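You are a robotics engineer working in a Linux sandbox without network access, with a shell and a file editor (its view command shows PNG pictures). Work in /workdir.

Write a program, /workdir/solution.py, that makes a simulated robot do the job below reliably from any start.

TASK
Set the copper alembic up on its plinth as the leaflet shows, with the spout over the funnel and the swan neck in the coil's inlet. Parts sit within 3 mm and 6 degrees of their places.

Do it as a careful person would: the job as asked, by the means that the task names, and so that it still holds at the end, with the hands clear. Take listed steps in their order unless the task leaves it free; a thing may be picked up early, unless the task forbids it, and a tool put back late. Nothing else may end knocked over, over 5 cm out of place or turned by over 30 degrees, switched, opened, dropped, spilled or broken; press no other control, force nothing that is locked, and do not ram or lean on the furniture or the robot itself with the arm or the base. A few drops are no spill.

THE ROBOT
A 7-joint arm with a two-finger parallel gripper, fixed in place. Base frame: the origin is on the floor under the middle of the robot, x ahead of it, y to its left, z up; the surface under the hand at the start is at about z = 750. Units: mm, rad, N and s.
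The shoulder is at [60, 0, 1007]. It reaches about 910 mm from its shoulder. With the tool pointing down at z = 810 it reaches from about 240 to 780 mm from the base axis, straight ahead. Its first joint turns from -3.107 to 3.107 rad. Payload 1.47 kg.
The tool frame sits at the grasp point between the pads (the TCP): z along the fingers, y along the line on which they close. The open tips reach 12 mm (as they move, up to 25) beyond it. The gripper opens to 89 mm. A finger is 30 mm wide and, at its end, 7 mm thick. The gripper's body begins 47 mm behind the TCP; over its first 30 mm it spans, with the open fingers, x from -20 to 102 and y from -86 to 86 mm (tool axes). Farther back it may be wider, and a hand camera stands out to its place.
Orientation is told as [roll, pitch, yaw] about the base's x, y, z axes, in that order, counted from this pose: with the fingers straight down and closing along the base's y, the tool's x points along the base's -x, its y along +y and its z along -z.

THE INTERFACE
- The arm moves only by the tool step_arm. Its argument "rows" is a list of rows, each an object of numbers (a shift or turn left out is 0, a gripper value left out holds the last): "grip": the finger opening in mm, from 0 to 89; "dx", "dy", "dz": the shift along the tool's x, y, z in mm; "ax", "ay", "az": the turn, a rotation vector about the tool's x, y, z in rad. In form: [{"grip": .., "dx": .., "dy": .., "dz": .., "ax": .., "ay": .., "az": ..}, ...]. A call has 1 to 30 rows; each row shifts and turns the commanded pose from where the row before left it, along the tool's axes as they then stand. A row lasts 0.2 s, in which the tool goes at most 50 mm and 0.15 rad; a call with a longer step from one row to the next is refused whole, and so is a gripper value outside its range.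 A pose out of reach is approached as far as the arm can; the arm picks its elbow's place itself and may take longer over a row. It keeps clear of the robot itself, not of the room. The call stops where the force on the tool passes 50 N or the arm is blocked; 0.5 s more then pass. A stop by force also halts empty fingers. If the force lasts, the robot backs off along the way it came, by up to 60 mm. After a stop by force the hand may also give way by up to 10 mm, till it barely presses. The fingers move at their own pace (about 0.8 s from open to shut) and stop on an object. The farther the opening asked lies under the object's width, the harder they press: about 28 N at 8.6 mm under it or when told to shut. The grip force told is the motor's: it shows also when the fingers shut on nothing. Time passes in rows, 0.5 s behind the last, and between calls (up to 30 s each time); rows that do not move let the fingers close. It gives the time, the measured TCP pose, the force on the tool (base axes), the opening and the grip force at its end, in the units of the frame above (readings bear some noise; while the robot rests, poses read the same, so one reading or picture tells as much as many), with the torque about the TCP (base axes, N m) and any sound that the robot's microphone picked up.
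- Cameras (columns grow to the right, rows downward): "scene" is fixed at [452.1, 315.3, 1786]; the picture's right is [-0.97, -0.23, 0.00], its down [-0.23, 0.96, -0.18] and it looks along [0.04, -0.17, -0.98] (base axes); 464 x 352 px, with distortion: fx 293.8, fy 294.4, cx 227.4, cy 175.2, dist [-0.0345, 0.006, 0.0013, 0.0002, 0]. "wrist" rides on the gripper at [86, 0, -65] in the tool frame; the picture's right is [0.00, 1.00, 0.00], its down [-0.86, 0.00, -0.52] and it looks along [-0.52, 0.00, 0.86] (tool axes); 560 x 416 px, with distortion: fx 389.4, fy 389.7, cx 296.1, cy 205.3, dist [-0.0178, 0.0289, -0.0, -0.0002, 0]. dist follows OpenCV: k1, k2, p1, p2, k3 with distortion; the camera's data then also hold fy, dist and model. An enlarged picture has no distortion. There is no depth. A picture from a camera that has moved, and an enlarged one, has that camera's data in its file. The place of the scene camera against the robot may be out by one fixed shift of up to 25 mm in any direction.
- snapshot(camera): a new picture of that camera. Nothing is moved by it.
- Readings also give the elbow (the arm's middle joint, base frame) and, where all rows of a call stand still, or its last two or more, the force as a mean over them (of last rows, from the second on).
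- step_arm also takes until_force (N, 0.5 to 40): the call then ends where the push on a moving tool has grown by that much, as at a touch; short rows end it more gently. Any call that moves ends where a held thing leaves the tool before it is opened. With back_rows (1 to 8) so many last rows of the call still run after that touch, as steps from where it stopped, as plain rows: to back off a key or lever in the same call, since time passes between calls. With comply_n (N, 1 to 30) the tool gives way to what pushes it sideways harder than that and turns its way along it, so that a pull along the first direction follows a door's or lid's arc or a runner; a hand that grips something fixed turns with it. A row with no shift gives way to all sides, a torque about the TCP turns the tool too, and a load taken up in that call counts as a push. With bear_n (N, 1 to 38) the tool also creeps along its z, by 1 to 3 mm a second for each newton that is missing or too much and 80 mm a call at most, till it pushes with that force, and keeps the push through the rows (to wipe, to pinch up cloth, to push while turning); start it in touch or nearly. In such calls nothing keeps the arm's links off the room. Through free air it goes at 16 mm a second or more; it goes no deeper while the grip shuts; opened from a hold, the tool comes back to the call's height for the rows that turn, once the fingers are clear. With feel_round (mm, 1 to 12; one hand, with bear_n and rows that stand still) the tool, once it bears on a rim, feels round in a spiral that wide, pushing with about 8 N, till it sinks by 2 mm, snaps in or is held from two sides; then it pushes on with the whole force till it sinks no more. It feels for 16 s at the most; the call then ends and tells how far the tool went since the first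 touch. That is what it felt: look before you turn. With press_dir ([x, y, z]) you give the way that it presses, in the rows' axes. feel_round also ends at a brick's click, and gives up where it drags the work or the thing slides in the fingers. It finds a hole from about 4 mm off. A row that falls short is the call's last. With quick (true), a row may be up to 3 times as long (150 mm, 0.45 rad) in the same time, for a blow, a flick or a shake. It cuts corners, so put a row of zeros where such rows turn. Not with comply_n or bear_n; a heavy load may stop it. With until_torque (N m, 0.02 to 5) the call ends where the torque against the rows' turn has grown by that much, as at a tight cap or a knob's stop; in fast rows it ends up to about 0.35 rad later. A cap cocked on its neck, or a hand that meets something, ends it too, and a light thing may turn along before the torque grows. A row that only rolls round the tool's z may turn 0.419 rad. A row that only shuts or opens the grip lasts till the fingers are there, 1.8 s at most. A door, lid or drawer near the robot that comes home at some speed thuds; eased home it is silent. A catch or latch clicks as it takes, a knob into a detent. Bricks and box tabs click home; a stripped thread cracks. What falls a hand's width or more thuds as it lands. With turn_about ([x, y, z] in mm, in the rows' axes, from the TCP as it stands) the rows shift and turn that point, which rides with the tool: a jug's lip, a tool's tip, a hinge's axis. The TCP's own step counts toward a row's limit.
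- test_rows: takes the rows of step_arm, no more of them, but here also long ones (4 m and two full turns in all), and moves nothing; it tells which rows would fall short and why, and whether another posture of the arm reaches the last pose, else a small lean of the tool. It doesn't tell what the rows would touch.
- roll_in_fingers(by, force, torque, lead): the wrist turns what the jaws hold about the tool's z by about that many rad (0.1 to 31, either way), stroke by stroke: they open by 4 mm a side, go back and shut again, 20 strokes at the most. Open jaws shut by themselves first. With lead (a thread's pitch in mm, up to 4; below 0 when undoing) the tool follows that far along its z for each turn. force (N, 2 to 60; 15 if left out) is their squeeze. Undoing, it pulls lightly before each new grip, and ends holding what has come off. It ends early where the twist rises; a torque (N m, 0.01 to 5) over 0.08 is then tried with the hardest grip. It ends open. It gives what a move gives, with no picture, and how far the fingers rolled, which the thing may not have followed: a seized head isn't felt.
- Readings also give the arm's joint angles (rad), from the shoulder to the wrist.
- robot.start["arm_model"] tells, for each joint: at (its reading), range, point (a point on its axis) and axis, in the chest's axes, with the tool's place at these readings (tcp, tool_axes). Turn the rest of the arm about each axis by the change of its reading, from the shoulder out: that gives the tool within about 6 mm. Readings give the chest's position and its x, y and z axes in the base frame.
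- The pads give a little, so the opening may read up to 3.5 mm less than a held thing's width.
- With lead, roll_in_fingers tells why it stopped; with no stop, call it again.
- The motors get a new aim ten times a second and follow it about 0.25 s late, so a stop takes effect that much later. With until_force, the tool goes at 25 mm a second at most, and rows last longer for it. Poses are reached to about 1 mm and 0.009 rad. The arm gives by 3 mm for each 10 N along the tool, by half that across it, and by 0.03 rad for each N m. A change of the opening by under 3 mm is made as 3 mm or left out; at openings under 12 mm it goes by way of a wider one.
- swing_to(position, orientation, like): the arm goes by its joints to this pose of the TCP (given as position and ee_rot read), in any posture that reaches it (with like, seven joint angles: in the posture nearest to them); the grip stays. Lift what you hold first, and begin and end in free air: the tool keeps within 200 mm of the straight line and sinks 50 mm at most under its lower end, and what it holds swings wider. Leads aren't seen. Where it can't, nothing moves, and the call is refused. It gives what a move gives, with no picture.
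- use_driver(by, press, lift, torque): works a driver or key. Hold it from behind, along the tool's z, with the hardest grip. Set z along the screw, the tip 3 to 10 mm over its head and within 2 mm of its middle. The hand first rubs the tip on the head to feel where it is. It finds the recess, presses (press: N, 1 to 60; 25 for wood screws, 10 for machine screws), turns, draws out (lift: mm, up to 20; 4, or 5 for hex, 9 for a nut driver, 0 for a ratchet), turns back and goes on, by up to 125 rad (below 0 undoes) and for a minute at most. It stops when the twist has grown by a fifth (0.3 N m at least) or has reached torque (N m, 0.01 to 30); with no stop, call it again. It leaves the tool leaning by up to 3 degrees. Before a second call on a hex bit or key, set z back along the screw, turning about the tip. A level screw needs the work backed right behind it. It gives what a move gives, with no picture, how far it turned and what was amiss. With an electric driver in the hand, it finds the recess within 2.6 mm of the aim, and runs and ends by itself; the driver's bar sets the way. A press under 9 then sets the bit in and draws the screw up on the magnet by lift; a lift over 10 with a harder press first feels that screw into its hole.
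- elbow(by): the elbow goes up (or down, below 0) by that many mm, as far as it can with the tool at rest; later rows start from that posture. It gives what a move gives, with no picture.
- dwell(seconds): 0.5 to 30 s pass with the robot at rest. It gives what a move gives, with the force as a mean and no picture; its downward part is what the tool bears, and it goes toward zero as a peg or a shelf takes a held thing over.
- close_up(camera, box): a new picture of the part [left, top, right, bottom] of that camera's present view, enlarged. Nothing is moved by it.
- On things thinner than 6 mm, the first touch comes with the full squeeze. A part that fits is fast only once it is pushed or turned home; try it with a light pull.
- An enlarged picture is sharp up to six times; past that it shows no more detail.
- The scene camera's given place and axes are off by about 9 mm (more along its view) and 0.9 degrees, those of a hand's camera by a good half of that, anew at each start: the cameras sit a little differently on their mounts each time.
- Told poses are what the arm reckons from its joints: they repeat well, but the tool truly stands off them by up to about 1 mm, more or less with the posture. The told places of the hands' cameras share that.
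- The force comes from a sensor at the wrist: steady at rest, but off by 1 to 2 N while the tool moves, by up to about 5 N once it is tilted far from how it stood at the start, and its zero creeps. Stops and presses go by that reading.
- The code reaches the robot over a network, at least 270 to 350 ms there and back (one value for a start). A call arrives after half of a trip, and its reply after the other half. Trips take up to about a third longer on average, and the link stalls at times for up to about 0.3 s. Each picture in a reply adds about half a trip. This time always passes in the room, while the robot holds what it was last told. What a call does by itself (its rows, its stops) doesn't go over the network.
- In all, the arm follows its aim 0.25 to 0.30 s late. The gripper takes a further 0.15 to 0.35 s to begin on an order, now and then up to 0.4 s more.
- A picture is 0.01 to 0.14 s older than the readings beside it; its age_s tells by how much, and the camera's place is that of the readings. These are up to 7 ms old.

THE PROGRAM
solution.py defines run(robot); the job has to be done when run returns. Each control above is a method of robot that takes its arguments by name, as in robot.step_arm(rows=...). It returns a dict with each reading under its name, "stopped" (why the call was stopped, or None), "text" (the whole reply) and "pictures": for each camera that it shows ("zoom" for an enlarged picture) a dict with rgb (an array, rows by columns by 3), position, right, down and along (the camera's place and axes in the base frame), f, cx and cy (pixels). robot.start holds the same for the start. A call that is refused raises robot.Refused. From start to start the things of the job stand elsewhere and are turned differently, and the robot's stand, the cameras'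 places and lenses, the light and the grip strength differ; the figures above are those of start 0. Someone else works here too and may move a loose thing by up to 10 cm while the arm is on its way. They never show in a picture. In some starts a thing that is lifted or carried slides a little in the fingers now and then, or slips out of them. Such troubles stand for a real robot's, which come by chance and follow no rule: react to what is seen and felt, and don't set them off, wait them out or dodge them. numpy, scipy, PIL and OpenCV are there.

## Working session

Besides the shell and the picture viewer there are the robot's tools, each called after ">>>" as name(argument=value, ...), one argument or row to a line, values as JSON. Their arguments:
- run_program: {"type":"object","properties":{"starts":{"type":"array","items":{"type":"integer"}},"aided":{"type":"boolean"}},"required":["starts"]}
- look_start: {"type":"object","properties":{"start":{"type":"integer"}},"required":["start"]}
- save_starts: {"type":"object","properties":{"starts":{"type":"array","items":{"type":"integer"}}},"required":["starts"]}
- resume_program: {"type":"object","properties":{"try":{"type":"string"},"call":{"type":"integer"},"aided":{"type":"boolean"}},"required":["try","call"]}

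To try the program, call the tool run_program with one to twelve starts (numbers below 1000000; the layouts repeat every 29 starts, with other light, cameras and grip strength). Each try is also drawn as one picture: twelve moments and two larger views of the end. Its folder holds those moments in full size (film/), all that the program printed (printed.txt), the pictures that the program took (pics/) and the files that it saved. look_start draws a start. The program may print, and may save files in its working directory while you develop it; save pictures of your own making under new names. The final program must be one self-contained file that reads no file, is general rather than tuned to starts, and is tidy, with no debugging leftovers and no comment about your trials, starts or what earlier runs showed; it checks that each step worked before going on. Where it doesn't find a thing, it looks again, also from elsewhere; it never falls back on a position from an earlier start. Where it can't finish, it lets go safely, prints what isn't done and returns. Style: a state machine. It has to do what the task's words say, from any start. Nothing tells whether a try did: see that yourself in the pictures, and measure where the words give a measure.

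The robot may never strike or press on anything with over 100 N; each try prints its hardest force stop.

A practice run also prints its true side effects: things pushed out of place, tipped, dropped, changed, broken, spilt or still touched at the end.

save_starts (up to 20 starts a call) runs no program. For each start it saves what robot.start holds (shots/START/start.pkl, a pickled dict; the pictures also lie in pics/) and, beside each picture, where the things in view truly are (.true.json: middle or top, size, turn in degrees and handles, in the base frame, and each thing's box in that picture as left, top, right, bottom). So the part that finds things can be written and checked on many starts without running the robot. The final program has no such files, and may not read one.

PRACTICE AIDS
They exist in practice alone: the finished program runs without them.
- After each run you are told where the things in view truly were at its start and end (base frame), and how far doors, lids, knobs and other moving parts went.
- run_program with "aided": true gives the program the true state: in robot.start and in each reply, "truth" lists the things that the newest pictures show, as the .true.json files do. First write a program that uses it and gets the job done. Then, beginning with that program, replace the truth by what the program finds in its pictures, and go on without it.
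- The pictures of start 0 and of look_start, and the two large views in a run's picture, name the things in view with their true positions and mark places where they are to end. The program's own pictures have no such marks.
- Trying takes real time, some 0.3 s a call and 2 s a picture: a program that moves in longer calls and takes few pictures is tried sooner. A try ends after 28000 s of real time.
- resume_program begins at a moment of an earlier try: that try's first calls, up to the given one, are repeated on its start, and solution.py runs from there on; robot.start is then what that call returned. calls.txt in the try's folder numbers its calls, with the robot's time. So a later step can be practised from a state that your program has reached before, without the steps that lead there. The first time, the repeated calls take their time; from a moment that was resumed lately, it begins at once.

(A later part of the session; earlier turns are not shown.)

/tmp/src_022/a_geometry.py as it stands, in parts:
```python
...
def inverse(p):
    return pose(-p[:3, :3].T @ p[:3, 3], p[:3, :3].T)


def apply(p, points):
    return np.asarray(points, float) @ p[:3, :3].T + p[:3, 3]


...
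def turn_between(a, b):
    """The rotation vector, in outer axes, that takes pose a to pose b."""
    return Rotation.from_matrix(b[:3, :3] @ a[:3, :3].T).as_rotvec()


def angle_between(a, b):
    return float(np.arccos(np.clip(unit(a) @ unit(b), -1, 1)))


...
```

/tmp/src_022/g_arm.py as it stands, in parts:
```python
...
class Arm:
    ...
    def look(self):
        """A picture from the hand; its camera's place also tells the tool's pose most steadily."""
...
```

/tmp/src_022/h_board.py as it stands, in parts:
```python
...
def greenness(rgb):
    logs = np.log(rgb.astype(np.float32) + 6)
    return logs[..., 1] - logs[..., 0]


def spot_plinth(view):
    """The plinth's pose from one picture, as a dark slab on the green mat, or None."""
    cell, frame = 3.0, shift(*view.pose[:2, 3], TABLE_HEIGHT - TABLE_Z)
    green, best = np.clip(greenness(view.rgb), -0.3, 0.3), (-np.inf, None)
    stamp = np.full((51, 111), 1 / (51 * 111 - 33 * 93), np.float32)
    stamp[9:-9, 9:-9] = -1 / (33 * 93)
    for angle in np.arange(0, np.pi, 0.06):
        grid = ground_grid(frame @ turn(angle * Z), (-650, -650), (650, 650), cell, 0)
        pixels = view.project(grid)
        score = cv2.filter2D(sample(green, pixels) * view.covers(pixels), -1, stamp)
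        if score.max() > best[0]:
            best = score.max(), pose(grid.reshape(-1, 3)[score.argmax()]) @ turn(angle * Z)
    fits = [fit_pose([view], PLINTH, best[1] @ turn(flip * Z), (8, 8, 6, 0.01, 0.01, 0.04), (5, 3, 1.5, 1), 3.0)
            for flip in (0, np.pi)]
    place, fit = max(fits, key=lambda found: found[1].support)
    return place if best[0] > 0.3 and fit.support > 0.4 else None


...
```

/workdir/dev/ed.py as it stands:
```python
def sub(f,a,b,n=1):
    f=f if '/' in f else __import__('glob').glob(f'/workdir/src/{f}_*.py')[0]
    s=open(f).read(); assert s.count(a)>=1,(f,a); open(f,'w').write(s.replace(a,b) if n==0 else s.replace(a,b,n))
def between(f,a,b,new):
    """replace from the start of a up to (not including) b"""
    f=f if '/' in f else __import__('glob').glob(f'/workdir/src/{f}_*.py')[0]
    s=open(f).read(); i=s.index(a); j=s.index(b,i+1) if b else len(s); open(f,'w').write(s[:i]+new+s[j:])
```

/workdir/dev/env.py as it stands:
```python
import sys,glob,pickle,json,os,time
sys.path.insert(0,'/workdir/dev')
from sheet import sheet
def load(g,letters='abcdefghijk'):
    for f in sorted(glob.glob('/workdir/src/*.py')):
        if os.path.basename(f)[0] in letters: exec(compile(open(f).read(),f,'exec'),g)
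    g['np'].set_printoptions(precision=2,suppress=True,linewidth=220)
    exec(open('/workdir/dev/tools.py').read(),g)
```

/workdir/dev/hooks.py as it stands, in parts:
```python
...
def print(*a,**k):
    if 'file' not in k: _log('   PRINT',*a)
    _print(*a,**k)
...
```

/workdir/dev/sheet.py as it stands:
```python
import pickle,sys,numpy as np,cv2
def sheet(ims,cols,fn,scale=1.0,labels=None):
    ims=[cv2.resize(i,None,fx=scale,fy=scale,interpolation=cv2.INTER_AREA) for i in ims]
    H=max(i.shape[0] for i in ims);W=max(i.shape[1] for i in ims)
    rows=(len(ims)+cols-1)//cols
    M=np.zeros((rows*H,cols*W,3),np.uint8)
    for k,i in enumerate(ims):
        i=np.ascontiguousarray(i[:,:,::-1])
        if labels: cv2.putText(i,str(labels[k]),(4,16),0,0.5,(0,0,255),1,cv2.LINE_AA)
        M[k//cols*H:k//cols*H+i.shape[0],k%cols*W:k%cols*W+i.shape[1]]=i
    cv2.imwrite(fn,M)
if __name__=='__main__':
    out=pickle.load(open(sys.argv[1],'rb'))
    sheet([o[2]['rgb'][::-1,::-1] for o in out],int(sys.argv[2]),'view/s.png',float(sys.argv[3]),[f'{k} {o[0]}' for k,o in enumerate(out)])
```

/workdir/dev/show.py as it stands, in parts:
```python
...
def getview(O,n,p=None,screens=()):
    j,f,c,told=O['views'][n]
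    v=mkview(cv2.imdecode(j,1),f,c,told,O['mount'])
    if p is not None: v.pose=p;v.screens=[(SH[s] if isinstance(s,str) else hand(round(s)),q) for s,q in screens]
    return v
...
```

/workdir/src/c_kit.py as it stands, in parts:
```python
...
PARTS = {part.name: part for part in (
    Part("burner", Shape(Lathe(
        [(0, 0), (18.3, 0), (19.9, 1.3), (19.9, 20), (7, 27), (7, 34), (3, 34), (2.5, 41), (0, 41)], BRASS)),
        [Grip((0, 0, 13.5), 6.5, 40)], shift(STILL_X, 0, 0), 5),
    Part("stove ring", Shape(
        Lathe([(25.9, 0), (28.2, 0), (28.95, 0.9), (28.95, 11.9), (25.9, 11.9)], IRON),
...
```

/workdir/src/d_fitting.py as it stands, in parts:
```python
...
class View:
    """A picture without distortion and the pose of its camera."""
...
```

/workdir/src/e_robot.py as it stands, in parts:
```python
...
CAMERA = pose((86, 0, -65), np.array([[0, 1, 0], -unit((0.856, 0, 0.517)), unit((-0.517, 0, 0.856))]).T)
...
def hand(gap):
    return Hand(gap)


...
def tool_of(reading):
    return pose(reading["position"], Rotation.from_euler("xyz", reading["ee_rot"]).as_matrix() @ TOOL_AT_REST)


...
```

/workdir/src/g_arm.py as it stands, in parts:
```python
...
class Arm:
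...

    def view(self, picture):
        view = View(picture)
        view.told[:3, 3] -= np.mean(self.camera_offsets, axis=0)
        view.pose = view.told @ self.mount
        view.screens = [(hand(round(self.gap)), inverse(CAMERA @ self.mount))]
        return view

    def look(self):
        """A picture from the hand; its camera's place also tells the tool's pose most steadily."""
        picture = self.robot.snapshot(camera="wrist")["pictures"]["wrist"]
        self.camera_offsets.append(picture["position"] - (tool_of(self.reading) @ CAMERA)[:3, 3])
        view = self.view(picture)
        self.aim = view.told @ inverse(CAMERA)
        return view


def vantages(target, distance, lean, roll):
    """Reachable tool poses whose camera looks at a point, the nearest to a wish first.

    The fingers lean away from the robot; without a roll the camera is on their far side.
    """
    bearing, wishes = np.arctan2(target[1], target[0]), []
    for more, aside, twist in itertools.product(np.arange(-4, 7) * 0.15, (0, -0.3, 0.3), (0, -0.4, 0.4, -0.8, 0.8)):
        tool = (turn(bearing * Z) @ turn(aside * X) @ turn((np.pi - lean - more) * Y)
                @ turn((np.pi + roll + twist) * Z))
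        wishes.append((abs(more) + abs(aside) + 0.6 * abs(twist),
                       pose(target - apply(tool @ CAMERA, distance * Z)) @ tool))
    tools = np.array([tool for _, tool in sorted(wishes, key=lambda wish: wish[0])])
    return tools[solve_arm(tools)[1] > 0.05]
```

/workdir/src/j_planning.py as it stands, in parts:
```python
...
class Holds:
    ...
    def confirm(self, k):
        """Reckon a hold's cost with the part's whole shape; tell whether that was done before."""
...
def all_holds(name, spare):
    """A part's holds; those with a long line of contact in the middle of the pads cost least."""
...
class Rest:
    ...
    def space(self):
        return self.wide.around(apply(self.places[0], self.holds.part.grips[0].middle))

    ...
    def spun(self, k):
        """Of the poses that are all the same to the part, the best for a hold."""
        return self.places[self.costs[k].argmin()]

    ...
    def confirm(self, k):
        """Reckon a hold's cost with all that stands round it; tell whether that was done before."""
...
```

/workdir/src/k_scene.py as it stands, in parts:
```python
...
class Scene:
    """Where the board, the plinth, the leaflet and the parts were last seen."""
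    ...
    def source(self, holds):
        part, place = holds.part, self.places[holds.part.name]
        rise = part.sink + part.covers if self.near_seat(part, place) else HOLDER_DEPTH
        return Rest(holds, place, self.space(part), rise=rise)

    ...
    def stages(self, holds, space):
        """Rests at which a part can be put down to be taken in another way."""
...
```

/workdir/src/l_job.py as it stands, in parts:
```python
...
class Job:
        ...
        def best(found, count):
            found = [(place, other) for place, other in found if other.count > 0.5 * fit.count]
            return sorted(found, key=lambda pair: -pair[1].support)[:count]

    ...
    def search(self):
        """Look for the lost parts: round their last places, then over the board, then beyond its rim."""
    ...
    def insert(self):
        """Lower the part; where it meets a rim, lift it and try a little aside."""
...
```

```bash
cd /workdir; head -42 runs/024_start224/log.txt | cut -c1-200; grep -h " mount " runs/02[234]_start*/log.txt | cut -c1-110; python dev/show.py 024_start224 5 0.6 v0 v1 v2 v3 v4 v5 v6 v7 v8 v9 v10 v11 v12 v13 v14
```

```text
   0.0 #0 FIND_PLINTH 
   5.9 #3 SURVEY 
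  48.9 #31    fit0 leaflet         leaflet     v[7, 8, 9, 10, 11, 12, 13, 14] sup 0.77 n 1650 d[ 1.68 -0.26 -0.01] r[-0.02 -0.01  0.83]
  48.9 #31    found [7, 8, 9, 10, 11, 12, 13, 14] [('burner', 0.64, ''), ('stove ring', 0.61, ''), ('boiler', 0.74, ''), ('column', 0.7, ''), ('sieve', 0.71, ''), ('helmet', 0.72, ''), ('pedestal', 0.
  48.9 #31    mount [-3.25  9.26 -4.1 ] plinth [652.59  48.93 774.39] missing [] {'thermometer': np.float64(10.138299229504117)}
  48.9 #31 INSPECT burner
  87.2 #36    fit1 <genexpr>       burner      v[15, 16] sup 0.65 n  484 d[-0.9   0.43 -0.1 ] r[ 0.16 -0.48  0.33]
  87.2 #36    fit2 check_others    stove ring  v[15, 16] sup 0.71 n 2073 d[-1.45  0.63 -0.32] r[-0.14  0.    0.09]
  87.2 #36    fit3 check_others    boiler      v[15] sup 0.79 n  327 d[-2.04 -0.81 -0.39] r[0.37 0.72 0.  ]
  87.2 #36    plan cost 5.5 w40 lean 27>50 src[633.18 423.53 757.95] tilt 24 dst[652.66 138.93 774.31] tcp[ 8.85  2.37 35.55]
  87.2 #36    seen truth[635. 432. 776.] y-82.0 t23 err[-2.15 -0.2   0.7 ] myyaw-90 mytilt24
  87.2 #36 GRASP burner
  94.0 #39    fit4 grasp           burner      v[17] sup 0.75 n  233 d[-0.34 -0.61  0.05] r[ 0.13  0.16 -0.15]
  94.0 #39    fit5 check_others    stove ring  v[17] sup 0.76 n 1127 d[-1.41 -0.04 -0.02] r[ 0.01 -0.24  0.36]
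  96.2 #40    feel touched=False left[ 3.43 -2.42 -0.03] df[-0.3  0.2  0. ] 
  98.7 #41    feel touched=False left[ 2.52 -1.85 -0.43] df[ 0.4 -0.1  0. ] 
 100.6 #42    grip 0 gap 39.6 force 27.9 f[ 0.1 -0.5 -0.2] dz -1.1 q[ 0.48  1.11  0.04  0.9   0.49  1.15 -1.51]
 103.8 #44    fit6 look_at_load    burner      v[18] sup 0.75 n  173 d[-2.29  1.93 -1.7 ] r[0.47 0.02 0.26]
 103.8 #44    LOADERR burner e(tool)[ 0.1  -2.44 -1.  ] tilt mine 23.6 true 23
 103.8 #44 CARRY burner
 108.5 #45 INSERT burner
 108.5 #46    fit7 look_at_load    burner      v[19] sup 0.75 n  172 d[ 0.18  0.09 -0.24] r[0.02 0.09 0.  ]
 108.5 #46    LOADERR burner e(tool)[ 0.7  -2.22 -1.38] tilt mine 0.2 true 0
 108.5 #46    fit8 group 1 v[19] sup 0.78 n  399 d[-1.15 -0.12 -0.12] r0.00 sd[0.12 0.09 0.28]
 111.5 #48    fit9 look_at_load    burner      v[20] sup 0.80 n  170 d[ 0.04 -0.   -0.02] r[0.01 0.03 0.01]
 111.5 #48    LOADERR burner e(tool)[ 0.88 -2.01 -1.58] tilt mine 0.2 true 0
 111.5 #48    fit10 group 1 v[19, 20] sup 0.74 n  859 d[-0.08 -0.03 -0.2 ] r-0.02 sd[0.09 0.06 0.19]
 119.8 #53    feel touched=True left[0.32 0.13 6.62] df[0.2 0.1 1.3] 
 119.8 #54    fit11 look_at_load    burner      v[21] sup 0.80 n  170 d[ 0.03 -0.01 -0.06] r[ 0.01 -0.02  0.01]
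 119.8 #54    LOADERR burner e(tool)[ 0.31 -2.34 -2.47] tilt mine 0.4 true 0
 122.0 #56    fit12 look_at_load    burner      v[22] sup 0.78 n  170 d[ 0.04  0.   -0.02] r[0.01 0.01 0.01]
 122.0 #56    LOADERR burner e(tool)[-0.09 -2.52 -1.84] tilt mine 0.4 true 0
 122.0 #56    fit13 group 1 v[19, 22] sup 0.73 n  874 d[ 0.12 -0.12 -0.09] r-0.02 sd[0.09 0.06 0.2 ]
 128.1 #59    feel touched=True left[ 0.7  -0.77  6.32] df[ 0.3 -0.6  0.8] 
 128.1 #60    fit14 look_at_load    burner      v[23] sup 0.81 n  170 d[ 0.   -0.    0.02] r[0.01 0.03 0.01]
 130.3 #62    fit15 look_at_load    burner      v[24] sup 0.79 n  170 d[0.01 0.01 0.  ] r[0.01 0.02 0.01]
 130.3 #62    LOADERR burner e(tool)[-0.16 -1.7  -1.97] tilt mine 0.2 true 0
 130.3 #62    fit16 group 1 v[19, 24] sup 0.70 n  884 d[ 0.15  0.05 -0.07] r-0.00 sd[0.09 0.06 0.2 ]
 138.1 #67    feel touched=True left[0.36 0.09 7.16] df[-0.3  0.   1.2] 
 138.1 #68    fit17 look_at_load    burner      v[25] sup 0.80 n  170 d[-0.   -0.   -0.06] r[ 0.01 -0.05  0.01]
 138.1 #68    LOADERR burner e(tool)[-0.79 -1.7  -1.93] tilt mine 0.2 true 0
 140.4 #70    fit18 look_at_load    burner      v[26] sup 0.79 n  170 d[ 0.01 -0.    0.01] r[ 0.01 -0.01  0.01]
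  49.3 #31    mount [5.95 2.17 7.06] plinth [603.57   0.41 772.64] missing [] {'thermometer': np.float64(10.66
  48.9 #31    mount [  3.72 -10.57  10.64] plinth [553.     0.89 772.28] missing [] {'thermometer': np.float64
  51.0 #31    mount [-0.25  2.3   2.94] plinth [704.4   49.41 774.46] missing [] {'thermometer': np.float64(10
  51.9 #31    mount [-5.99 -3.58 -3.85] plinth [553.71  50.36 773.37] missing [] {'thermometer': np.float64(17
  48.1 #31    mount [2.68 0.53 3.64] plinth [603.32   0.42 772.78] missing [] {'thermometer': np.float64(10.22
  47.8 #31    mount [ 1.34 -3.76 -0.71] plinth [603.49 100.27 773.33] missing [] {}
  50.1 #31    mount [ 2.77  0.91 -2.96] plinth [653.61 -49.68 772.13] missing [] {'thermometer': np.float64(10
  60.1 #35    mount [-0.94  4.42 -7.78] plinth [390.55 390.64 773.37] missing [] {'thermometer': np.float64(16
  48.4 #31    mount [6.04 2.23 7.03] plinth [603.49   0.38 772.65] missing [] {'thermometer': np.float64(10.70
  47.2 #31    mount [  3.96 -10.68  10.76] plinth [553.03   0.99 772.15] missing [] {'thermometer': np.float64
  50.9 #31    mount [-0.31  2.24  3.04] plinth [704.5   49.43 774.15] missing [] {'thermometer': np.float64(10
  48.5 #31    mount [ 4.13  4.78 -4.07] plinth [603.44  99.35 771.99] missing [] {'thermometer': np.float64(10
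  49.5 #31    mount [3.12 1.42 4.78] plinth [553.02  -0.18 773.01] missing [] {'thermometer': np.float64(16.33
  51.6 #31    mount [-6.39 -3.38 -3.97] plinth [553.94  50.2  773.29] missing [] {'thermometer': np.float64(16
  49.3 #31    mount [-3.4   0.15  5.71] plinth [653.73 -49.95 773.53] missing [] {'thermometer': np.float64(11
  60.0 #35    mount [-0.88  4.48 -7.72] plinth [390.48 390.61 773.36] missing [] {'thermometer': np.float64(16
  49.0 #31    mount [5.92 2.21 7.03] plinth [603.5    0.27 772.79] missing [] {'thermometer': np.float64(10.69
  47.7 #31    mount [ 1.27  1.57 -9.37] plinth [702.22   0.11 773.67] missing [] {'thermometer': np.float64(10
  52.7 #31    mount [-5.96 -3.63 -3.64] plinth [553.72  50.33 772.99] missing [] {'thermometer': np.float64(17
  47.9 #31    mount [-3.19  0.07  5.76] plinth [653.69 -50.05 773.28] missing [] {'thermometer': np.float64(11
  49.0 #31    mount [ 0.56 -2.04 -3.26] plinth [603.18  49.56 771.51] missing [] {'thermometer': np.float64(11
  49.2 #31    mount [-0.14  5.45 -9.66] plinth [552.8   99.54 773.08] missing [] {'thermometer': np.float64(13
  48.9 #31    mount [-3.25  9.26 -4.1 ] plinth [652.59  48.93 774.39] missing [] {'thermometer': np.float64(10
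  49.9 #31    mount [ 0.99 -2.59 -1.35] plinth [702.73  50.49 773.59] missing [] {'thermometer': np.float64(12
  47.4 #31    mount [-2.03  5.21  3.68] plinth [652.79   0.39 771.77] missing [] {'thermometer': np.float64(16
```

View /workdir/view/a.png

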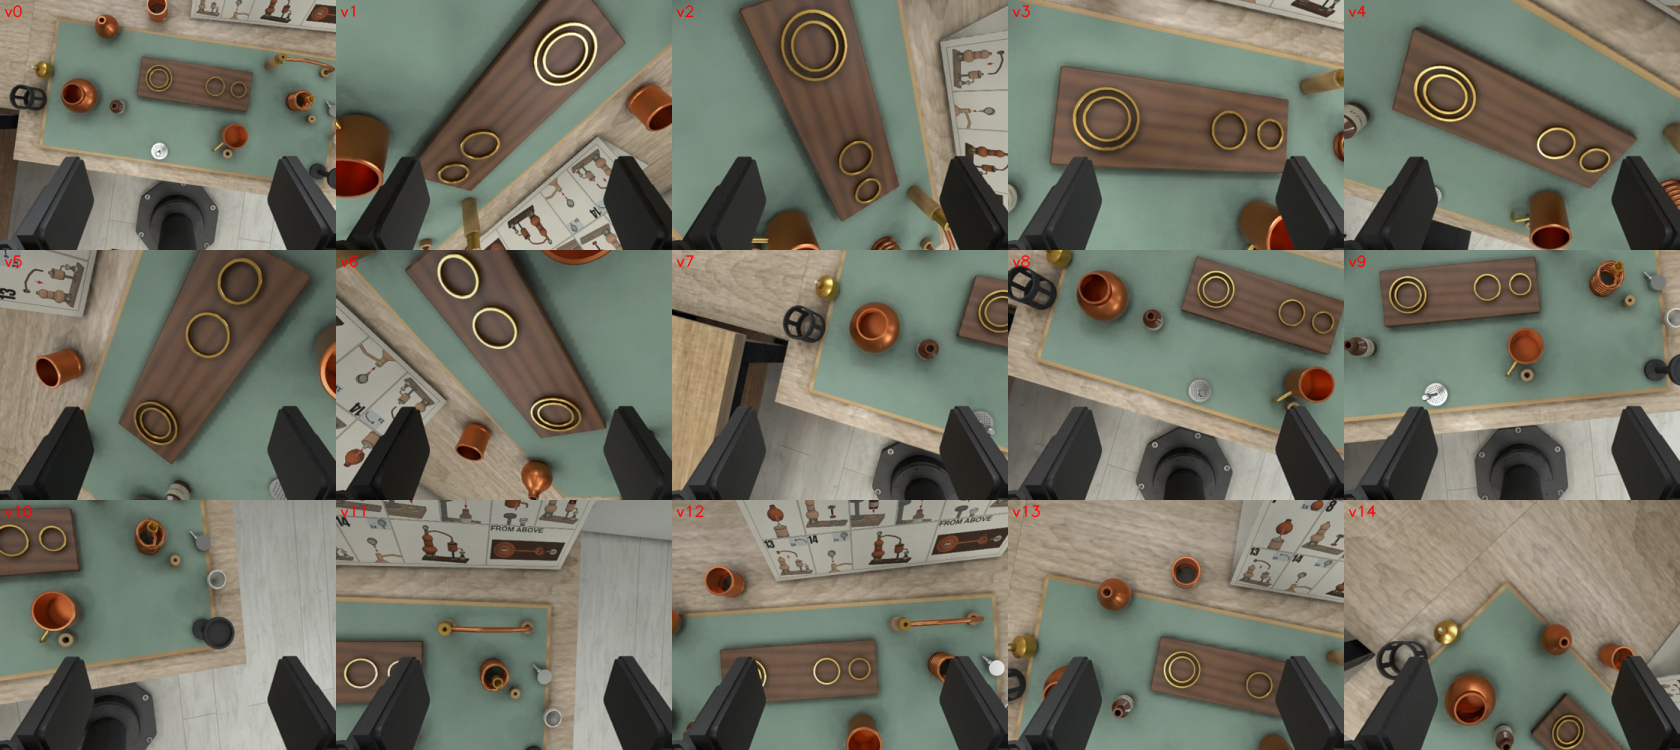

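```bash
cd /workdir; ls runs/024_start224 runs/024_start224/.link | head -20; head -c 700 runs/024_start224/calls.txt; ls runs/024_start224/pics | head -5; cat runs/024_start224/pics/$(ls runs/024_start224/pics | grep json | grep -v true | sed -n 3p) | head -c 900; for r in runs/02[34]_start*; do echo -n "$r "; grep "feel touched=False" $r/log.txt | python -c "
import sys,re,numpy as np
a=np.array([[float(x) for x in re.search(r'left\[([^\]]*)\]',l).group(1).split()] for l in sys.stdin]).reshape(-1,3)
print(len(a),np.round(np.sqrt((a**2).mean(0)),2) if len(a) else '')"; done
```

```text
runs/024_start224:
calls.txt
film
film.png
log.txt
out.pkl
pics
printed.txt
solution.py
1 2.1 s step_arm
2 5.9 s swing_to
3 6.3 s snapshot
4 11.3 s swing_to
5 11.7 s snapshot
6 14.2 s swing_to
7 14.6 s snapshot
8 18.1 s swing_to
9 18.6 s snapshot
10 21.3 s swing_to
11 21.7 s snapshot
12 24.7 s swing_to
13 25.0 s snapshot
14 27.6 s swing_to
15 28.0 s snapshot
16 31.4 s swing_to
17 31.7 s snapshot
18 33.6 s swing_to
19 34.0 s snapshot
20 36.7 s swing_to
21 37.1 s snapshot
22 38.8 s swing_to
23 39.2 s snapshot
24 42.2 s swing_to
25 42.6 s snapshot
26 44.6 s swing_to
27 44.9 s snapshot
28 46.6 s swing_to
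29 47.0 s snapshot
30 48.9 s swing_to
31 49.3 s snapshot
32 81.3 s swing_to
33 81.7 s snapshot
34 85.0 s swing_to
35 87.2 s swing_to
36 87.6 s snapshot
37 90.0 s step_arm
38 94.0 s000_scene.json
000_scene.png
000_wrist.json
000_wrist.png
004_wrist.json
{"position": [565.9, 80.9, 1350.3], "right": [0.1426, -0.9898, -0.0015], "down": [-0.9898, -0.1426, 0.0007], "along": [-0.0008, 0.0013, -1.0], "f": 389.4, "cx": 296.1, "cy": 205.3, "fy": 389.7, "dist": [-0.0178, 0.0289, -0.0, -0.0002, 0], "model": "radial", "age_s": 0.063}runs/023_start206 42 [0.49 0.39 0.87]
runs/023_start208 51 [0.33 0.39 0.36]
runs/023_start210 60 [0.46 0.43 0.81]
runs/023_start213 53 [0.33 0.49 0.59]
runs/023_start214 44 [0.4  0.38 0.46]
runs/023_start216 54 [0.45 0.44 0.72]
runs/023_start219 38 [0.42 0.47 0.5 ]
runs/023_start230 72 [0.57 0.44 0.94]
runs/024_start206 8 [0.59 0.58 0.7 ]
runs/024_start207 56 [0.35 0.38 0.47]
runs/024_start216 46 [0.42 0.58 0.47]
runs/024_start219 44 [0.42 0.46 0.53]
runs/024_start220 42 [0.44 0.41 0.59]
runs/024_start223 45 [0.41 0.38 0.48]
runs/024_start224 121 [1.   1.06 0.75]
runs/024_start225 0 
runs/024_start227 47 [0.44 0.48 0.9 ]
runs/024_start231 62 [0.4  0.36 0.79]ls: cannot access 'runs/024_start224/.link': No such file or directory
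```

>>> save_starts(
  starts=[224,225,227,206],
)

```text
shots/224: start.pkl, pics/000_scene.true.json, pics/000_wrist.true.json
shots/225: start.pkl, pics/000_scene.true.json, pics/000_wrist.true.json
shots/227: start.pkl, pics/000_scene.true.json, pics/000_wrist.true.json
shots/206: start.pkl, pics/000_scene.true.json, pics/000_wrist.true.json
```

```bash
cd /workdir; cat > /tmp/c.py <<'EOF'
import sys; sys.path.insert(0,'/workdir/dev')
from env import *; load(globals(),'abcdefg')
for s in list(range(0,40,2))+[206,224,225,227]:
    S=pickle.load(open(f'/workdir/shots/{s}/start.pkl','rb'));p=S['pictures']['wrist'];T=tool_of(S)
    v=View(p);rel=inverse(T@CAMERA)@v.told
    print(s,'world',np.array(p['position'])-(T@CAMERA)[:3,3],'rot',np.degrees(turn_between(np.eye(4),rel)),'f',p['f'],p['cx'],p['cy'],'ee',np.array(S['ee_rot']))
EOF
python /tmp/c.py; grep "feel touched=False\|grip 0" runs/024_start224/log.txt | cut -c1-130 | head -30
```

```text
0 world [ 0.23 -0.7  -0.13] rot [ 0.11 -0.02 -0.02] f 389.4 296.1 205.3 ee [ 0. -0.  0.]
2 world [-0.9  -0.83 -0.1 ] rot [0.02 0.01 0.12] f 389.4 296.1 205.3 ee [0. 0. 0.]
4 world [ 0.2 -0.6 -0.1] rot [-0.01  0.08 -0.09] f 389.4 296.1 205.3 ee [0. 0. 0.]
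6 world [0.7  0.67 0.  ] rot [-0.03 -0.09  0.06] f 389.4 296.1 205.3 ee [0. 0. 0.]
8 world [-0.23 -1.11  0.03] rot [-0.1  -0.01  0.05] f 389.4 296.1 205.3 ee [0. 0. 0.]
10 world [ 0.3  -0.53  0.  ] rot [-0.1  -0.02 -0.  ] f 389.4 296.1 205.3 ee [0. 0. 0.]
12 world [-0.3   0.87 -0.2 ] rot [-0.03  0.   -0.06] f 389.4 296.1 205.3 ee [0. 0. 0.]
14 world [-1.    1.07 -0.1 ] rot [ 0.02  0.11 -0.01] f 389.4 296.1 205.3 ee [-0.  0.  0.]
16 world [-1.5  0.6  0. ] rot [-0.07  0.01 -0.05] f 389.4 296.1 205.3 ee [0. 0. 0.]
18 world [-0.8 -0.8 -0.1] rot [ 0.09  0.05 -0.09] f 389.4 296.1 205.3 ee [0. 0. 0.]
20 world [0.9  0.37 0.1 ] rot [-0.09 -0.    0.03] f 389.4 296.1 205.3 ee [0. 0. 0.]
22 world [0.7 0.1 0. ] rot [0.02 0.02 0.03] f 389.4 296.1 205.3 ee [0. 0. 0.]
24 world [ 0.67 -0.73  0.13] rot [-0.03  0.04  0.  ] f 389.4 296.1 205.3 ee [ 0.  0. -0.]
26 world [0.9 0.1 0. ] rot [ 0.    0.03 -0.12] f 389.4 296.1 205.3 ee [0. 0. 0.]
28 world [-1.1   0.43  0.2 ] rot [-0.07 -0.01 -0.02] f 389.4 296.1 205.3 ee [ 0.  0. -0.]
30 world [-0.2 -0.7 -0.2] rot [-0.05 -0.06 -0.08] f 389.4 296.1 205.3 ee [0. 0. 0.]
32 world [-1.3 -0.4  0. ] rot [-0.08  0.12  0.04] f 389.4 296.1 205.3 ee [0. 0. 0.]
34 world [-0.6  -1.36 -0.4 ] rot [-0.05  0.09  0.01] f 389.4 296.1 205.3 ee [-0.  0.  0.]
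36 world [ 0.5  -0.93 -0.1 ] rot [ 0.02  0.03 -0.03] f 389.4 296.1 205.3 ee [0. 0. 0.]
38 world [ 0.4  -0.93 -0.1 ] rot [-0.  -0.1  0.1] f 389.4 296.1 205.3 ee [0. 0. 0.]
206 world [ 0.3  -0.99  0.1 ] rot [0.   0.05 0.05] f 389.4 296.1 205.3 ee [ 0.  0. -0.]
224 world [-2.1  -0.03 -1.8 ] rot [-0.05 -0.08  0.1 ] f 389.4 296.1 205.3 ee [0. 0. 0.]
225 world [ 0.4   0.64 -0.1 ] rot [ 0.02 -0.04  0.08] f 389.4 296.1 205.3 ee [0. 0. 0.]
227 world [ 0.5 -0.4  0. ] rot [0.   0.11 0.03] f 389.4 296.1 205.3 ee [0. 0. 0.]
  96.2 #40    feel touched=False left[ 3.43 -2.42 -0.03] df[-0.3  0.2  0. ] 
  98.7 #41    feel touched=False left[ 2.52 -1.85 -0.43] df[ 0.4 -0.1  0. ] 
 100.6 #42    grip 0 gap 39.6 force 27.9 f[ 0.1 -0.5 -0.2] dz -1.1 q[ 0.48  1.11  0.04  0.9   0.49  1.15 -1.51]
 204.3 #113    feel touched=False left[-0.35  3.58  2.71] df[ 0.3  0.2 -0.1] 
 206.8 #114    feel touched=False left[-0.86  3.    1.48] df[-0.2 -0.3  0. ] 
 209.1 #115    grip 0 gap 56.8 force 27.7 f[ 0.3 -0.1  0. ] dz 1.1 q[ 0.68  0.86 -0.01  1.22  0.23  1.06  1.82]
 245.2 #140    feel touched=False left[-0.35  0.58 -0.32] df[-0.9  2.3  1. ] 
 271.8 #156    feel touched=False left[-2.18 -0.79  1.04] df[-0.3 -0.3 -0.3] 
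 274.3 #157    feel touched=False left[-2.31 -0.55  0.54] df[ 0.1 -0.2 -0.1] 
 276.3 #158    grip 0 gap 48.5 force 28.1 f[-0.4 -0.7 -0.1] dz 0.5 q[ 0.54  0.61  0.02  1.57 -0.02  0.96  0.04]
 351.2 #210    feel touched=False left[-2.88 -0.21 -1.2 ] df[ 0.1 -0.1 -0.1] 
 353.7 #211    feel touched=False left[-2.6  -0.25 -1.04] df[0.  0.1 0.1] 
 355.9 #212    grip 0 gap 47.3 force 27.8 f[-0.6 -0.4 -0.2] dz 0.2 q[ 0.21  1.04  0.01  1.05  0.02  0.7  -0.06]
 435.8 #268    feel touched=False left[-0.45  0.02  0.02] df[ 0.1 -0.4 -0.1] 
 438.3 #269    feel touched=False left[-0.51 -0.25  1.94] df[-0.8  0.2  2.9] 
 474.2 #288    feel touched=False left[-1.58  0.73  1.08] df[ 0.   0.  -0.1] 
 476.7 #289    feel touched=False left[-1.57  0.54  1.08] df[-0.1 -0.1  0. ] 
 478.1 #290    grip 0 gap 12.1 force 28.3 f[-0.6 -0.4 -0.2] dz 0.0 q[ 0.27  0.08  0.    2.38 -0.01  0.68  0.01]
 495.1 #299    feel touched=False left[ 0.21  0.29 -0.46] df[-0.3  0.2  0.4] 
 498.2 #300    feel touched=False left[ 0.23  0.27 -0.12] df[ 0.1 -0.2 -0.1] 
 501.3 #301    feel touched=False left[ 0.34  0.06 -0.68] df[ 0.1 -0.4  0.1] 
 530.0 #315    feel touched=False left[-1.85  0.72  1.43] df[ 0.2 -0.1 -0.1] 
 532.5 #316    feel touched=False left[-1.74  0.74  0.23] df[-0.1 -0.1  0. ] 
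 534.1 #317    grip 0 gap 12.1 force 27.5 f[-0.7 -0.4 -0.5] dz 0.1 q[ 0.22  0.48  0.02  1.41 -0.02  1.24 -0.02]
 549.0 #327    feel touched=False left[-0.17  0.17 -0.23] df[0.1 0.3 0.1] 
 552.2 #328    feel touched=False left[ 0.16 -0.66  0.44] df[-0.4  0.2  0.1] 
 555.5 #329    feel touched=False left[0.09 1.41 0.01] df[ 0.3 -0.5  0. ] 
 583.4 #343    feel touched=False left[-0.99 -0.27  0.13] df[ 0.4  0.  -0.1] 
 586.0 #344    feel touched=False left[-0.87  0.12  0.13] df[-0.2 -0.1  0.3] 
 587.5 #345    grip 0 gap 12.1 force 27.6 f[-0.9 -0.7 -0.2] dz 0.2 q[ 0.22  0.49  0.01  1.4  -0.    1.25 -0.03]
```

```bash
cd /workdir; sed -i 's/list(range(0,40,2))+\[206,224,225,227\]/list(range(1,40,2))/' /tmp/c.py; python /tmp/c.py | cut -c1-100; grep -n "arm.view\|\.view(" src/*.py dev/*.py | head; cat dev/tools.py | head -60; cat dev/tf.sh; cat dev/t_find.py
```

```text
1 world [-0.97 -1.17  0.37] rot [-0.   -0.07 -0.06] f 389.4 296.1 205.3 ee [ 0. -0.  0.]
3 world [-1.3 -0.3  0.1] rot [-0.03 -0.05 -0.01] f 389.4 296.1 205.3 ee [0. 0. 0.]
5 world [-0.1  1.5 -0.1] rot [ 0.01 -0.06 -0.  ] f 389.4 296.1 205.3 ee [0. 0. 0.]
7 world [0.9  0.57 0.  ] rot [0.07 0.05 0.01] f 389.4 296.1 205.3 ee [0. 0. 0.]
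9 world [-1.3 -0.1  0.1] rot [-0.03  0.06 -0.09] f 389.4 296.1 205.3 ee [0. 0. 0.]
11 world [ 0.9  -0.16 -0.1 ] rot [-0.13 -0.01  0.22] f 389.4 296.1 205.3 ee [-0.  0.  0.]
13 world [-1.3 -0.7 -1.3] rot [ 0.06  0.03 -0.12] f 389.4 296.1 205.3 ee [0. 0. 0.]
15 world [-1.03 -0.3  -0.07] rot [-0.04 -0.07 -0.05] f 389.4 296.1 205.3 ee [0. 0. 0.]
17 world [-1.4 -0.6  0. ] rot [ 0.05 -0.04 -0.02] f 389.4 296.1 205.3 ee [0. 0. 0.]
19 world [-0.07 -0.9   0.17] rot [ 0.09 -0.08  0.09] f 389.4 296.1 205.3 ee [ 0. -0.  0.]
21 world [ 0.47 -0.56 -0.27] rot [-0.08 -0.01  0.04] f 389.4 296.1 205.3 ee [ 0.  0. -0.]
23 world [-0.9 -1.2 -0.2] rot [-0.04 -0.04  0.05] f 389.4 296.1 205.3 ee [0. 0. 0.]
25 world [ 0.5 -0.3 -0.2] rot [0.07 0.12 0.  ] f 389.4 296.1 205.3 ee [0. 0. 0.]
27 world [ 0.6 -0.7  0.3] rot [-0.02 -0.02  0.  ] f 389.4 296.1 205.3 ee [0. 0. 0.]
29 world [-1.1   0.19  0.  ] rot [-0.05 -0.03  0.04] f 389.4 296.1 205.3 ee [0. 0. 0.]
31 world [-0.97  0.2  -0.23] rot [0.03 0.01 0.05] f 389.4 296.1 205.3 ee [-0.   -0.    0.01]
33 world [-0.6  0.8  0. ] rot [-0.11 -0.01  0.01] f 389.4 296.1 205.3 ee [0. 0. 0.]
35 world [-0.3  -1.07 -0.1 ] rot [ 0.03  0.   -0.03] f 389.4 296.1 205.3 ee [ 0.  0. -0.]
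37 world [-0.77 -0.9  -0.03] rot [ 0.09 -0.06 -0.03] f 389.4 296.1 205.3 ee [ 0. -0.  0.]
39 world [-0.23 -1.1  -0.27] rot [-0.09  0.08  0.01] f 389.4 296.1 205.3 ee [0. 0. 0.]
src/g_arm.py:97:        view = self.view(picture)
def draw(view,items,im=None,col=(0,255,0),spacing=1.2):
    im=np.ascontiguousarray(view.rgb.copy() if im is None else im)
    for shape,place in items:
        rows=visible_edges(view,shape,place,spacing)
        for u,w in zip(view.project(apply(place,rows[:,:3])),rows[:,6]):
            cv2.circle(im,(int(round(u[0]*8)),int(round(u[1]*8))),7,col if w>.6 else (0,160,255),-1,cv2.LINE_AA,3)
    return im
NAMES={'burner':'spirit burner','stove ring':'stove ring','boiler':'copper boiler','column':'copper column','sieve':'petal sieve','helmet':'onion helmet','pedestal':'cooler pedestal','phial':'receiver phial','funnel':'phial funnel','bucket':'cooling bucket','coil':'cooling coil','swan neck':'swan neck pipe','thermometer':'dial thermometer'}
def mkview(rgb,f,centre,told,mount,gap=89):
    v=View(dict(f=f,cx=centre[0],cy=centre[1],rgb=rgb,position=told[:3,3],right=told[:3,0],down=told[:3,1],along=told[:3,2]),mount)
    v.screens=[(hand(gap),inverse(CAMERA@mount))]
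    return v
def survey_data(start):
    d=sorted(glob.glob(f'/workdir/runs/01[0-2]_start{start}/out.pkl'))[-1]
    log,out=pickle.load(open(d,'rb'))
    if start in (M:=pickle.load(open('/workdir/dev/mounts.pkl','rb'))): out['mount'],out['board'],_=M[start]
    truth={}
    for l in log:
        for t in l[7] or []: truth[t['name']]=t
    views={tag:[mkview(*l[1:5],out['mount']) for l in log if l[0]==tag] for tag in ('top','cal','survey')}
    return views,out['board'],truth,log
STARTS=[116,117,118,119,120,122,123,128,130,131,134,135,141,142,143]
export OMP_NUM_THREADS=1 OPENBLAS_NUM_THREADS=1; cd /workdir; (python dev/t_find.py 116 117 118 119 120 122 123 128 > /tmp/o1 2>&1 &  python dev/t_find.py 130 131 134 135 141 142 143 > /tmp/o2 2>&1; wait); cat /tmp/o1 /tmp/o2
import sys; sys.path.insert(0,'/workdir/dev')
from env import *; load(globals(),'abcdefghi')
REF=pickle.load(open('dev/ref.pkl','rb'))
def err(part,a,b):
    d=np.linalg.norm(apply(a,part.shape.middle)-apply(b,part.shape.middle));t=np.degrees(angle_between(a[:3,2],b[:3,2]))
    y=0 if part.folds>1 else np.degrees(angle_between(a[:3,0],b[:3,0]))
    if part.name=='coil': y=0
    if part.name=='thermometer': y=min(y,180-y)
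    return d,t,y
for s in [int(a) for a in sys.argv[1:]] or STARTS:
    V,board,truth,log=survey_data(s)
    t0=time.time();S=Survey(V['survey'],board,mat_tint(V['survey'],board))
    S.explain(LEAFLET,S.leaflet(),8);S.explain(RINGS,board,1);S.explain(HOLDERS,board,0)
    F=[];sp0=S.spots;second=[]
    def sp(p):
        r=list(sp0(p));F.extend(f for x in r for f in x.values())
        return r
    S.spots=sp
    P=S.find(list(PARTS.values()));second=[x.part.name[:4] for x in P if x.doubtful];P={x.part.name:x.place for x in P};line=[]
    for n,part in PARTS.items():
        good=[f.score for f in F if f.part is part and (lambda e:e[0]<4 and e[1]<10 and e[2]<12)(err(part,f.place,REF[s][n]))]
        c=apply(REF[s][n],part.shape.middle)
        bad=[(f.score,f.part.name[:4]+('' if f.part is not part else '*')) for f in F if (f.part is part or np.linalg.norm(apply(f.place,f.part.shape.middle)-c)<25) and not (f.part is part and (lambda e:e[0]<7 and e[1]<25)(err(part,f.place,REF[s][n])))]
        g=max(good,default=0);b=max(bad,default=(0,''))
        e=err(part,P[n],REF[s][n]) if n in P else None
        if e is None or e[0]>4 or e[1]>10 or e[2]>12 or g<b[0]+.04 or g<.45: line.append(f"{n[:4]} {g:.2f} vs {b[0]:.2f}{b[1]} "+('MISS' if e is None else str(np.round(e).astype(int))))
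    print(s,len(F),second,round(time.time()-t0),' | '.join(line),flush=True)
```

```bash
cd /workdir; cat > /tmp/e12.py <<'EOF'
import sys; sys.path.insert(0,'/workdir/dev')
from ed import *
between('g','    def view(self, picture):','def vantages','''    def look(self):
        """A picture from the hand; its camera's place also tells the tool's pose most steadily.

        That place is told with one fixed offset in the base's axes and one in the tool's, which are taken out.
        """
        view, camera = View(self.robot.snapshot(camera="wrist")["pictures"]["wrist"]), tool_of(self.reading) @ CAMERA
        self.camera_offsets.append((np.c_[np.eye(3), camera[:3, :3]], (view.told - camera)[:3, 3]))
        slopes, offsets = map(np.concatenate, zip(*self.camera_offsets))
        view.told[:3, 3] -= slopes[-3:] @ np.linalg.solve(slopes.T @ slopes + 0.02 * np.eye(6), slopes.T @ offsets)
        view.pose, self.aim = view.told @ self.mount, view.told @ inverse(CAMERA)
        view.screens = [(hand(round(self.gap)), inverse(CAMERA @ self.mount))]
        return view


''')
sub('h','''    logs = np.log(rgb.astype(np.float32) + 6)
    return logs[..., 1] - logs[..., 0]
''','''    """How green each pixel is, counted from the greenest stretch so that a colour cast does not matter."""
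    logs = np.log(cv2.GaussianBlur(rgb, (0, 0), 1.0).astype(np.float32) + 6)
    green = logs[..., 1] - logs[..., 0]
    return np.clip(green - np.percentile(green, 95).astype(np.float32) + 0.2, -0.3, 0.3)
''')
sub('h','np.clip(greenness(view.rgb), -0.3, 0.3)','greenness(view.rgb)')
EOF
python /tmp/e12.py
cat > dev/t_spot.py <<'EOF'
import sys; sys.path.insert(0,'/workdir/dev')
from show import *
import re
src=open('/workdir/src/h_board.py').read().replace("return place if best[0] > 0.3 and fit.support > 0.4 else None","return place,best[0],fit.support")
exec(src)
seen=set()
for d in sorted(glob.glob('/workdir/runs/02[0234]_start*/out.pkl'),reverse=True):
    s=d.split('/')[-2]
    if s[4:] in seen or s.endswith('227'): continue
    seen.add(s[4:]);O=pickle.load(open(d,'rb'));out=[]
    for n in ((0,1,2,3) if s.endswith('225') else (0,)):
      for gain in ((1,1,1),(.8,1,1.2)):
        v=getview(O,n);v.pose=v.told;v.rgb=np.clip(v.rgb*np.array(gain),0,255).astype(np.uint8)
        p,b,su=spot_plinth(v);out.append(f"{b:.2f}/{su:.2f} "+(f"{np.linalg.norm((p-O['scene'][1])[:2,3]):.0f}mm" if O['scene'] else str(p[:2,3])))
    print(s,' | '.join(out),flush=True)
EOF
(OMP_NUM_THREADS=1 python dev/t_spot.py > /tmp/spot.txt 2>&1 &)
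cat > /tmp/b.py <<'EOF'
import sys; sys.path.insert(0,'/workdir/dev')
from env import *; load(globals(),'abcdefghijk')
O=pickle.load(open('/workdir/runs/024_start206/out.pkl','rb'));b,p,l,pl=O['scene'];S=Scene(b,p);S.leaflet=l;S.places=pl
part=PARTS['burner'];print(apply(inverse(b),pl['burner'][:3,3]),pl['burner'],apply(inverse(b),l[:3,3]))
for spare in (False,True):
    H=all_holds('burner',spare);R=S.source(H);print('finite',np.isfinite(R.best).sum(),len(R.best))
    ok=[]
    for k in np.argsort(R.best+H.costs)[:3000]:
        if not np.isfinite(R.best[k]): break
        H.confirm(k)
        while not R.confirm(k) and np.isfinite(R.best[k]): pass
        if np.isfinite(R.best[k]+H.costs[k]): ok.append(k)
    print(len(ok),[(round(np.degrees(angle_between(H.tools[k][:3,2],-Z))),round(np.degrees(angle_between((R.spun(k)@H.tools[k])[:3,2],-Z)))) for k in ok][:40])
    st=S.stages(H,S.space(part));print(len(st),[(np.round(r.places[0][2,2],2),np.round(r.final.places[0][2,2],2),np.isfinite(r.best[ok]).sum()) for r in st])
    break
EOF
time OMP_NUM_THREADS=1 python /tmp/b.py; cat /tmp/spot.txt
```

```text
[-15.35 159.19   4.03] [[ -0.8    0.36   0.48 762.88]
 [  0.6    0.52   0.61  15.62]
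 [ -0.03   0.77  -0.63 776.61]
 [  0.     0.     0.     1.  ]] [196.65 173.88 -23.  ]
finite 308 1018
106 [(140, 16), (130, 13), (120, 28), (140, 16), (120, 17), (140, 16), (140, 16), (130, 13), (130, 25), (130, 13), (120, 28), (140, 16), (140, 16), (140, 16), (130, 25), (120, 17), (130, 13), (130, 13), (150, 23), (150, 23), (140, 16), (130, 13), (150, 23), (150, 23), (180, 51), (150, 23), (170, 41), (150, 23), (160, 32), (160, 32), (150, 23), (160, 32), (160, 32), (160, 32), (160, 32), (150, 23), (150, 23), (140, 16), (140, 16), (110, 34)]
34 [(np.float64(1.0), np.float64(1.0), np.int64(0)), (np.float64(-0.63), np.float64(-0.64), np.int64(88)), (np.float64(-0.63), np.float64(-0.64), np.int64(106)), (np.float64(-0.63), np.float64(-0.64), np.int64(106)), (np.float64(-0.63), np.float64(-0.64), np.int64(97)), (np.float64(-0.63), np.float64(-0.64), np.int64(97)), (np.float64(-0.63), np.float64(-0.64), np.int64(106)), (np.float64(-0.63), np.float64(-0.64), np.int64(106)), (np.float64(-0.63), np.float64(-0.64), np.int64(95)), (np.float64(0.89), np.float64(1.0), np.int64(0)), (np.float64(0.89), np.float64(1.0), np.int64(0)), (np.float64(0.89), np.float64(1.0), np.int64(0)), (np.float64(0.89), np.float64(1.0), np.int64(0)), (np.float64(0.89), np.float64(1.0), np.int64(0)), (np.float64(0.89), np.float64(1.0), np.int64(0)), (np.float64(0.89), np.float64(1.0), np.int64(0)), (np.float64(0.89), np.float64(1.0), np.int64(0)), (np.float64(1.0), np.float64(1.0), np.int64(0)), (np.float64(-0.63), np.float64(-0.64), np.int64(106)), (np.float64(-0.63), np.float64(-0.64), np.int64(106)), (np.float64(-0.63), np.float64(-0.64), np.int64(106)), (np.float64(-0.63), np.float64(-0.64), np.int64(103)), (np.float64(-0.63), np.float64(-0.64), np.int64(106)), (np.float64(-0.63), np.float64(-0.64), np.int64(106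)), (np.float64(-0.63), np.float64(-0.64), np.int64(106)), (np.float64(-0.63), np.float64(-0.64), np.int64(70)), (np.float64(0.89), np.float64(1.0), np.int64(0)), (np.float64(0.89), np.float64(1.0), np.int64(0)), (np.float64(0.89), np.float64(1.0), np.int64(0)), (np.float64(0.89), np.float64(1.0), np.int64(0)), (np.float64(0.89), np.float64(1.0), np.int64(0)), (np.float64(0.89), np.float64(1.0), np.int64(0)), (np.float64(0.89), np.float64(1.0), np.int64(0)), (np.float64(0.89), np.float64(1.0), np.int64(0))]
real	0m1.833s
user	0m1.721s
sys	0m0.073s
```

```bash
cd /workdir; cat dev/t_fallen.py; cat /tmp/spot.txt; cat dev/drops.py
```

```text
"""python dev/t_fallen.py SEED COUNT [part...]: can a fallen part be brought to its seat?"""
import sys; sys.path.insert(0,'/workdir/dev')
from env import *; load(globals(),'abcdefghijk')
L=pickle.load(open('dev/layouts.pkl','rb'))
rng=np.random.default_rng(int(sys.argv[1]));N=int(sys.argv[2]);names=[n for n in PARTS if n[:4] in sys.argv[3:]] or list(PARTS)
def lean(t): return int(round(np.degrees(angle_between(t[:3,2],-Z))))
def diag(S,part):
    h=all_holds(part.name,True);r=S.source(h)
    while True:
        c=h.costs+r.best;k=c.argmin()
        if c[k]==np.inf: return ' no hold'
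        if h.confirm(k) and r.confirm(k): return f" hold w{h.widths[k]:.0f}"
cases=[]
for n in names:
    part=PARTS[n]
    for i in range(N):
        k=int(rng.integers(29));board,places=L[k]
        S=Scene(board,board);S.places=dict(places);S.leaflet=board@shift(150,200,TABLE_Z);S=S.when_due(part)
        src=apply(inverse(board),places[n][:3,3]);sp=S.space(part)
        for _ in range(200):
            tilt=rng.choice([np.pi/2]*4+[np.pi]*(n[:4] in 'colu buck boil pede')+[0] if part.stands else [np.pi/2,-np.pi/2]+[np.pi]*(not part.flat))
            t=rocked(part.shape,turn(rng.uniform(0,6.3)*Z)@turn(tilt*X)@turn((0 if part.flat else rng.uniform(0,6.3))*Z))
            u=rng.uniform(0,1);spot=apply(board,(src*(1-u)+part.seat[:3,3]*u+rng.normal(0,45,3))*(1,1,0))
            pl=settled(board,part.shape,pose(spot-apply(t,part.shape.middle))@t)
            loc=apply(inverse(board),spot);m=apply(inverse(board)@pl,part.shape.skin)
            on=(np.abs(m[:,:2])<(140,50)).all(1)
            if loc[1]>-235 and abs(loc[0])<410 and not 0<on.mean()<.7 and part.shape.distance(apply(inverse(pl),sp.cloud[len(sp.rim):])).min()>-.5: break
        S.places[n]=pl;line=[];t0=time.time();ok=False
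        for it in range(5):
            t=S.plan(part)
            if t is None and (b:=S.blocker(part)) and (e:=S.plan_ahead(b)): S.places[b.name]=e.target;line.append('aside '+b.name);continue
            if t is None: line.append('NONE'+diag(S,part));break
            S.places[n]=t.goal.final.places[0] if t.goal.final is not t.goal else t.target;line.append(f"{t.cost:.1f} w{t.width:.0f} {lean(t.source@t.hold)}>{lean(t.target@t.hold)}")
            if S.seated(part): ok=True;break
        print('ok  ' if ok else 'FAIL',n[:4],f"L{k} x{board[0,3]:.0f}",loc[:2].round(),f"z{m[:,2].min():.0f} tilt{np.degrees(angle_between(pl[:3,2],Z)):.0f} {time.time()-t0:.0f}s",'|'.join(line),flush=True)
        if not ok: cases.append((k,n,pl));pickle.dump(cases,open(f'/tmp/fallen_{sys.argv[1]}.pkl','wb'))
024_start231 0.36/0.66 5mm | 0.36/0.65 5mm
024_start225 0.37/0.66 [649.03 -93.58] | 0.37/0.66 [649.05 -93.56] | 0.35/0.68 [651.42 -91.14] | 0.35/0.69 [649.59 -92.54] | 0.15/0.13 [648.18 187.62] | 0.16/0.14 [648.23 187.5 ] | 0.23/0.72 [648.27 -92.56] | 0.23/0.72 [648.3  -92.56]
024_start224 0.36/0.73 13mm | 0.36/0.73 13mm
024_start223 0.35/0.67 3mm | 0.35/0.66 3mm
024_start220 0.36/0.71 5mm | 0.36/0.70 5mm
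024_start219 0.36/0.69 2mm | 0.36/0.69 2mm
024_start216 0.36/0.69 9mm | 0.36/0.69 9mm
024_start207 0.35/0.69 4mm | 0.35/0.70 4mm
# ---- development only: open the fingers in mid-carry to practise the recovery
_RNG=[None]; _DROPPED=Counter(); _DROP_PARTS=None; _P_LIFT=0.35
_step3=Arm.step
def _step4(self,poses,**o):
    j=_JOB[0]
    f=_sys._getframe(1); chain=[]
    while f and len(chain)<6: chain.append(f.f_code.co_name); f=f.f_back
    if _RNG[0] is None: _RNG[0]=np.random.default_rng(int(abs(sum(self.robot.start['position']))*1000)+_SEED)
    rng=_RNG[0]
    if j and j.grasped is not None and not o and _DROPPED[j.part.name]<_DROP_COUNT and (_DROP_PARTS is None or j.part.name in _DROP_PARTS) and ('carry' in chain or 'grasp' in chain and rng.random()<_P_LIFT):
        _DROPPED[j.part.name]+=1
        k=int(rng.integers(max(1,len(poses)-3) if 'grasp' in chain else 1,len(poses)+1))
        rows=rows_along([self.aim,*poses])[:k+2]; rows+=[{'dx':0.}]*(k+2-len(rows))
        rows[k-1]=dict(rows[k-1],grip=float(min(89,self.gap+7)))
        for first in range(0,len(rows),30): self.reading=self.robot.step_arm(rows=rows[first:first+30])
        self.aim=tool_of(self.reading);self.laden=False
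        _log(f"   DROP {j.part.name} in {'lift' if 'grasp' in chain else 'carry'} row {k}/{len(poses)} at board {apply(inverse(j.scene.board),(poses[min(k,len(poses)-1)]@j.grasped)[:3,3]).round()} gap {self.gap}")
        self.reading=self.robot.step_arm(rows=[{'grip':0.}]); self.reading['stopped']='the held thing left the tool'
        return False
    return _step3(self,poses,**o)
Arm.step=_step4
_SEED=0;_DROP_COUNT=1
```

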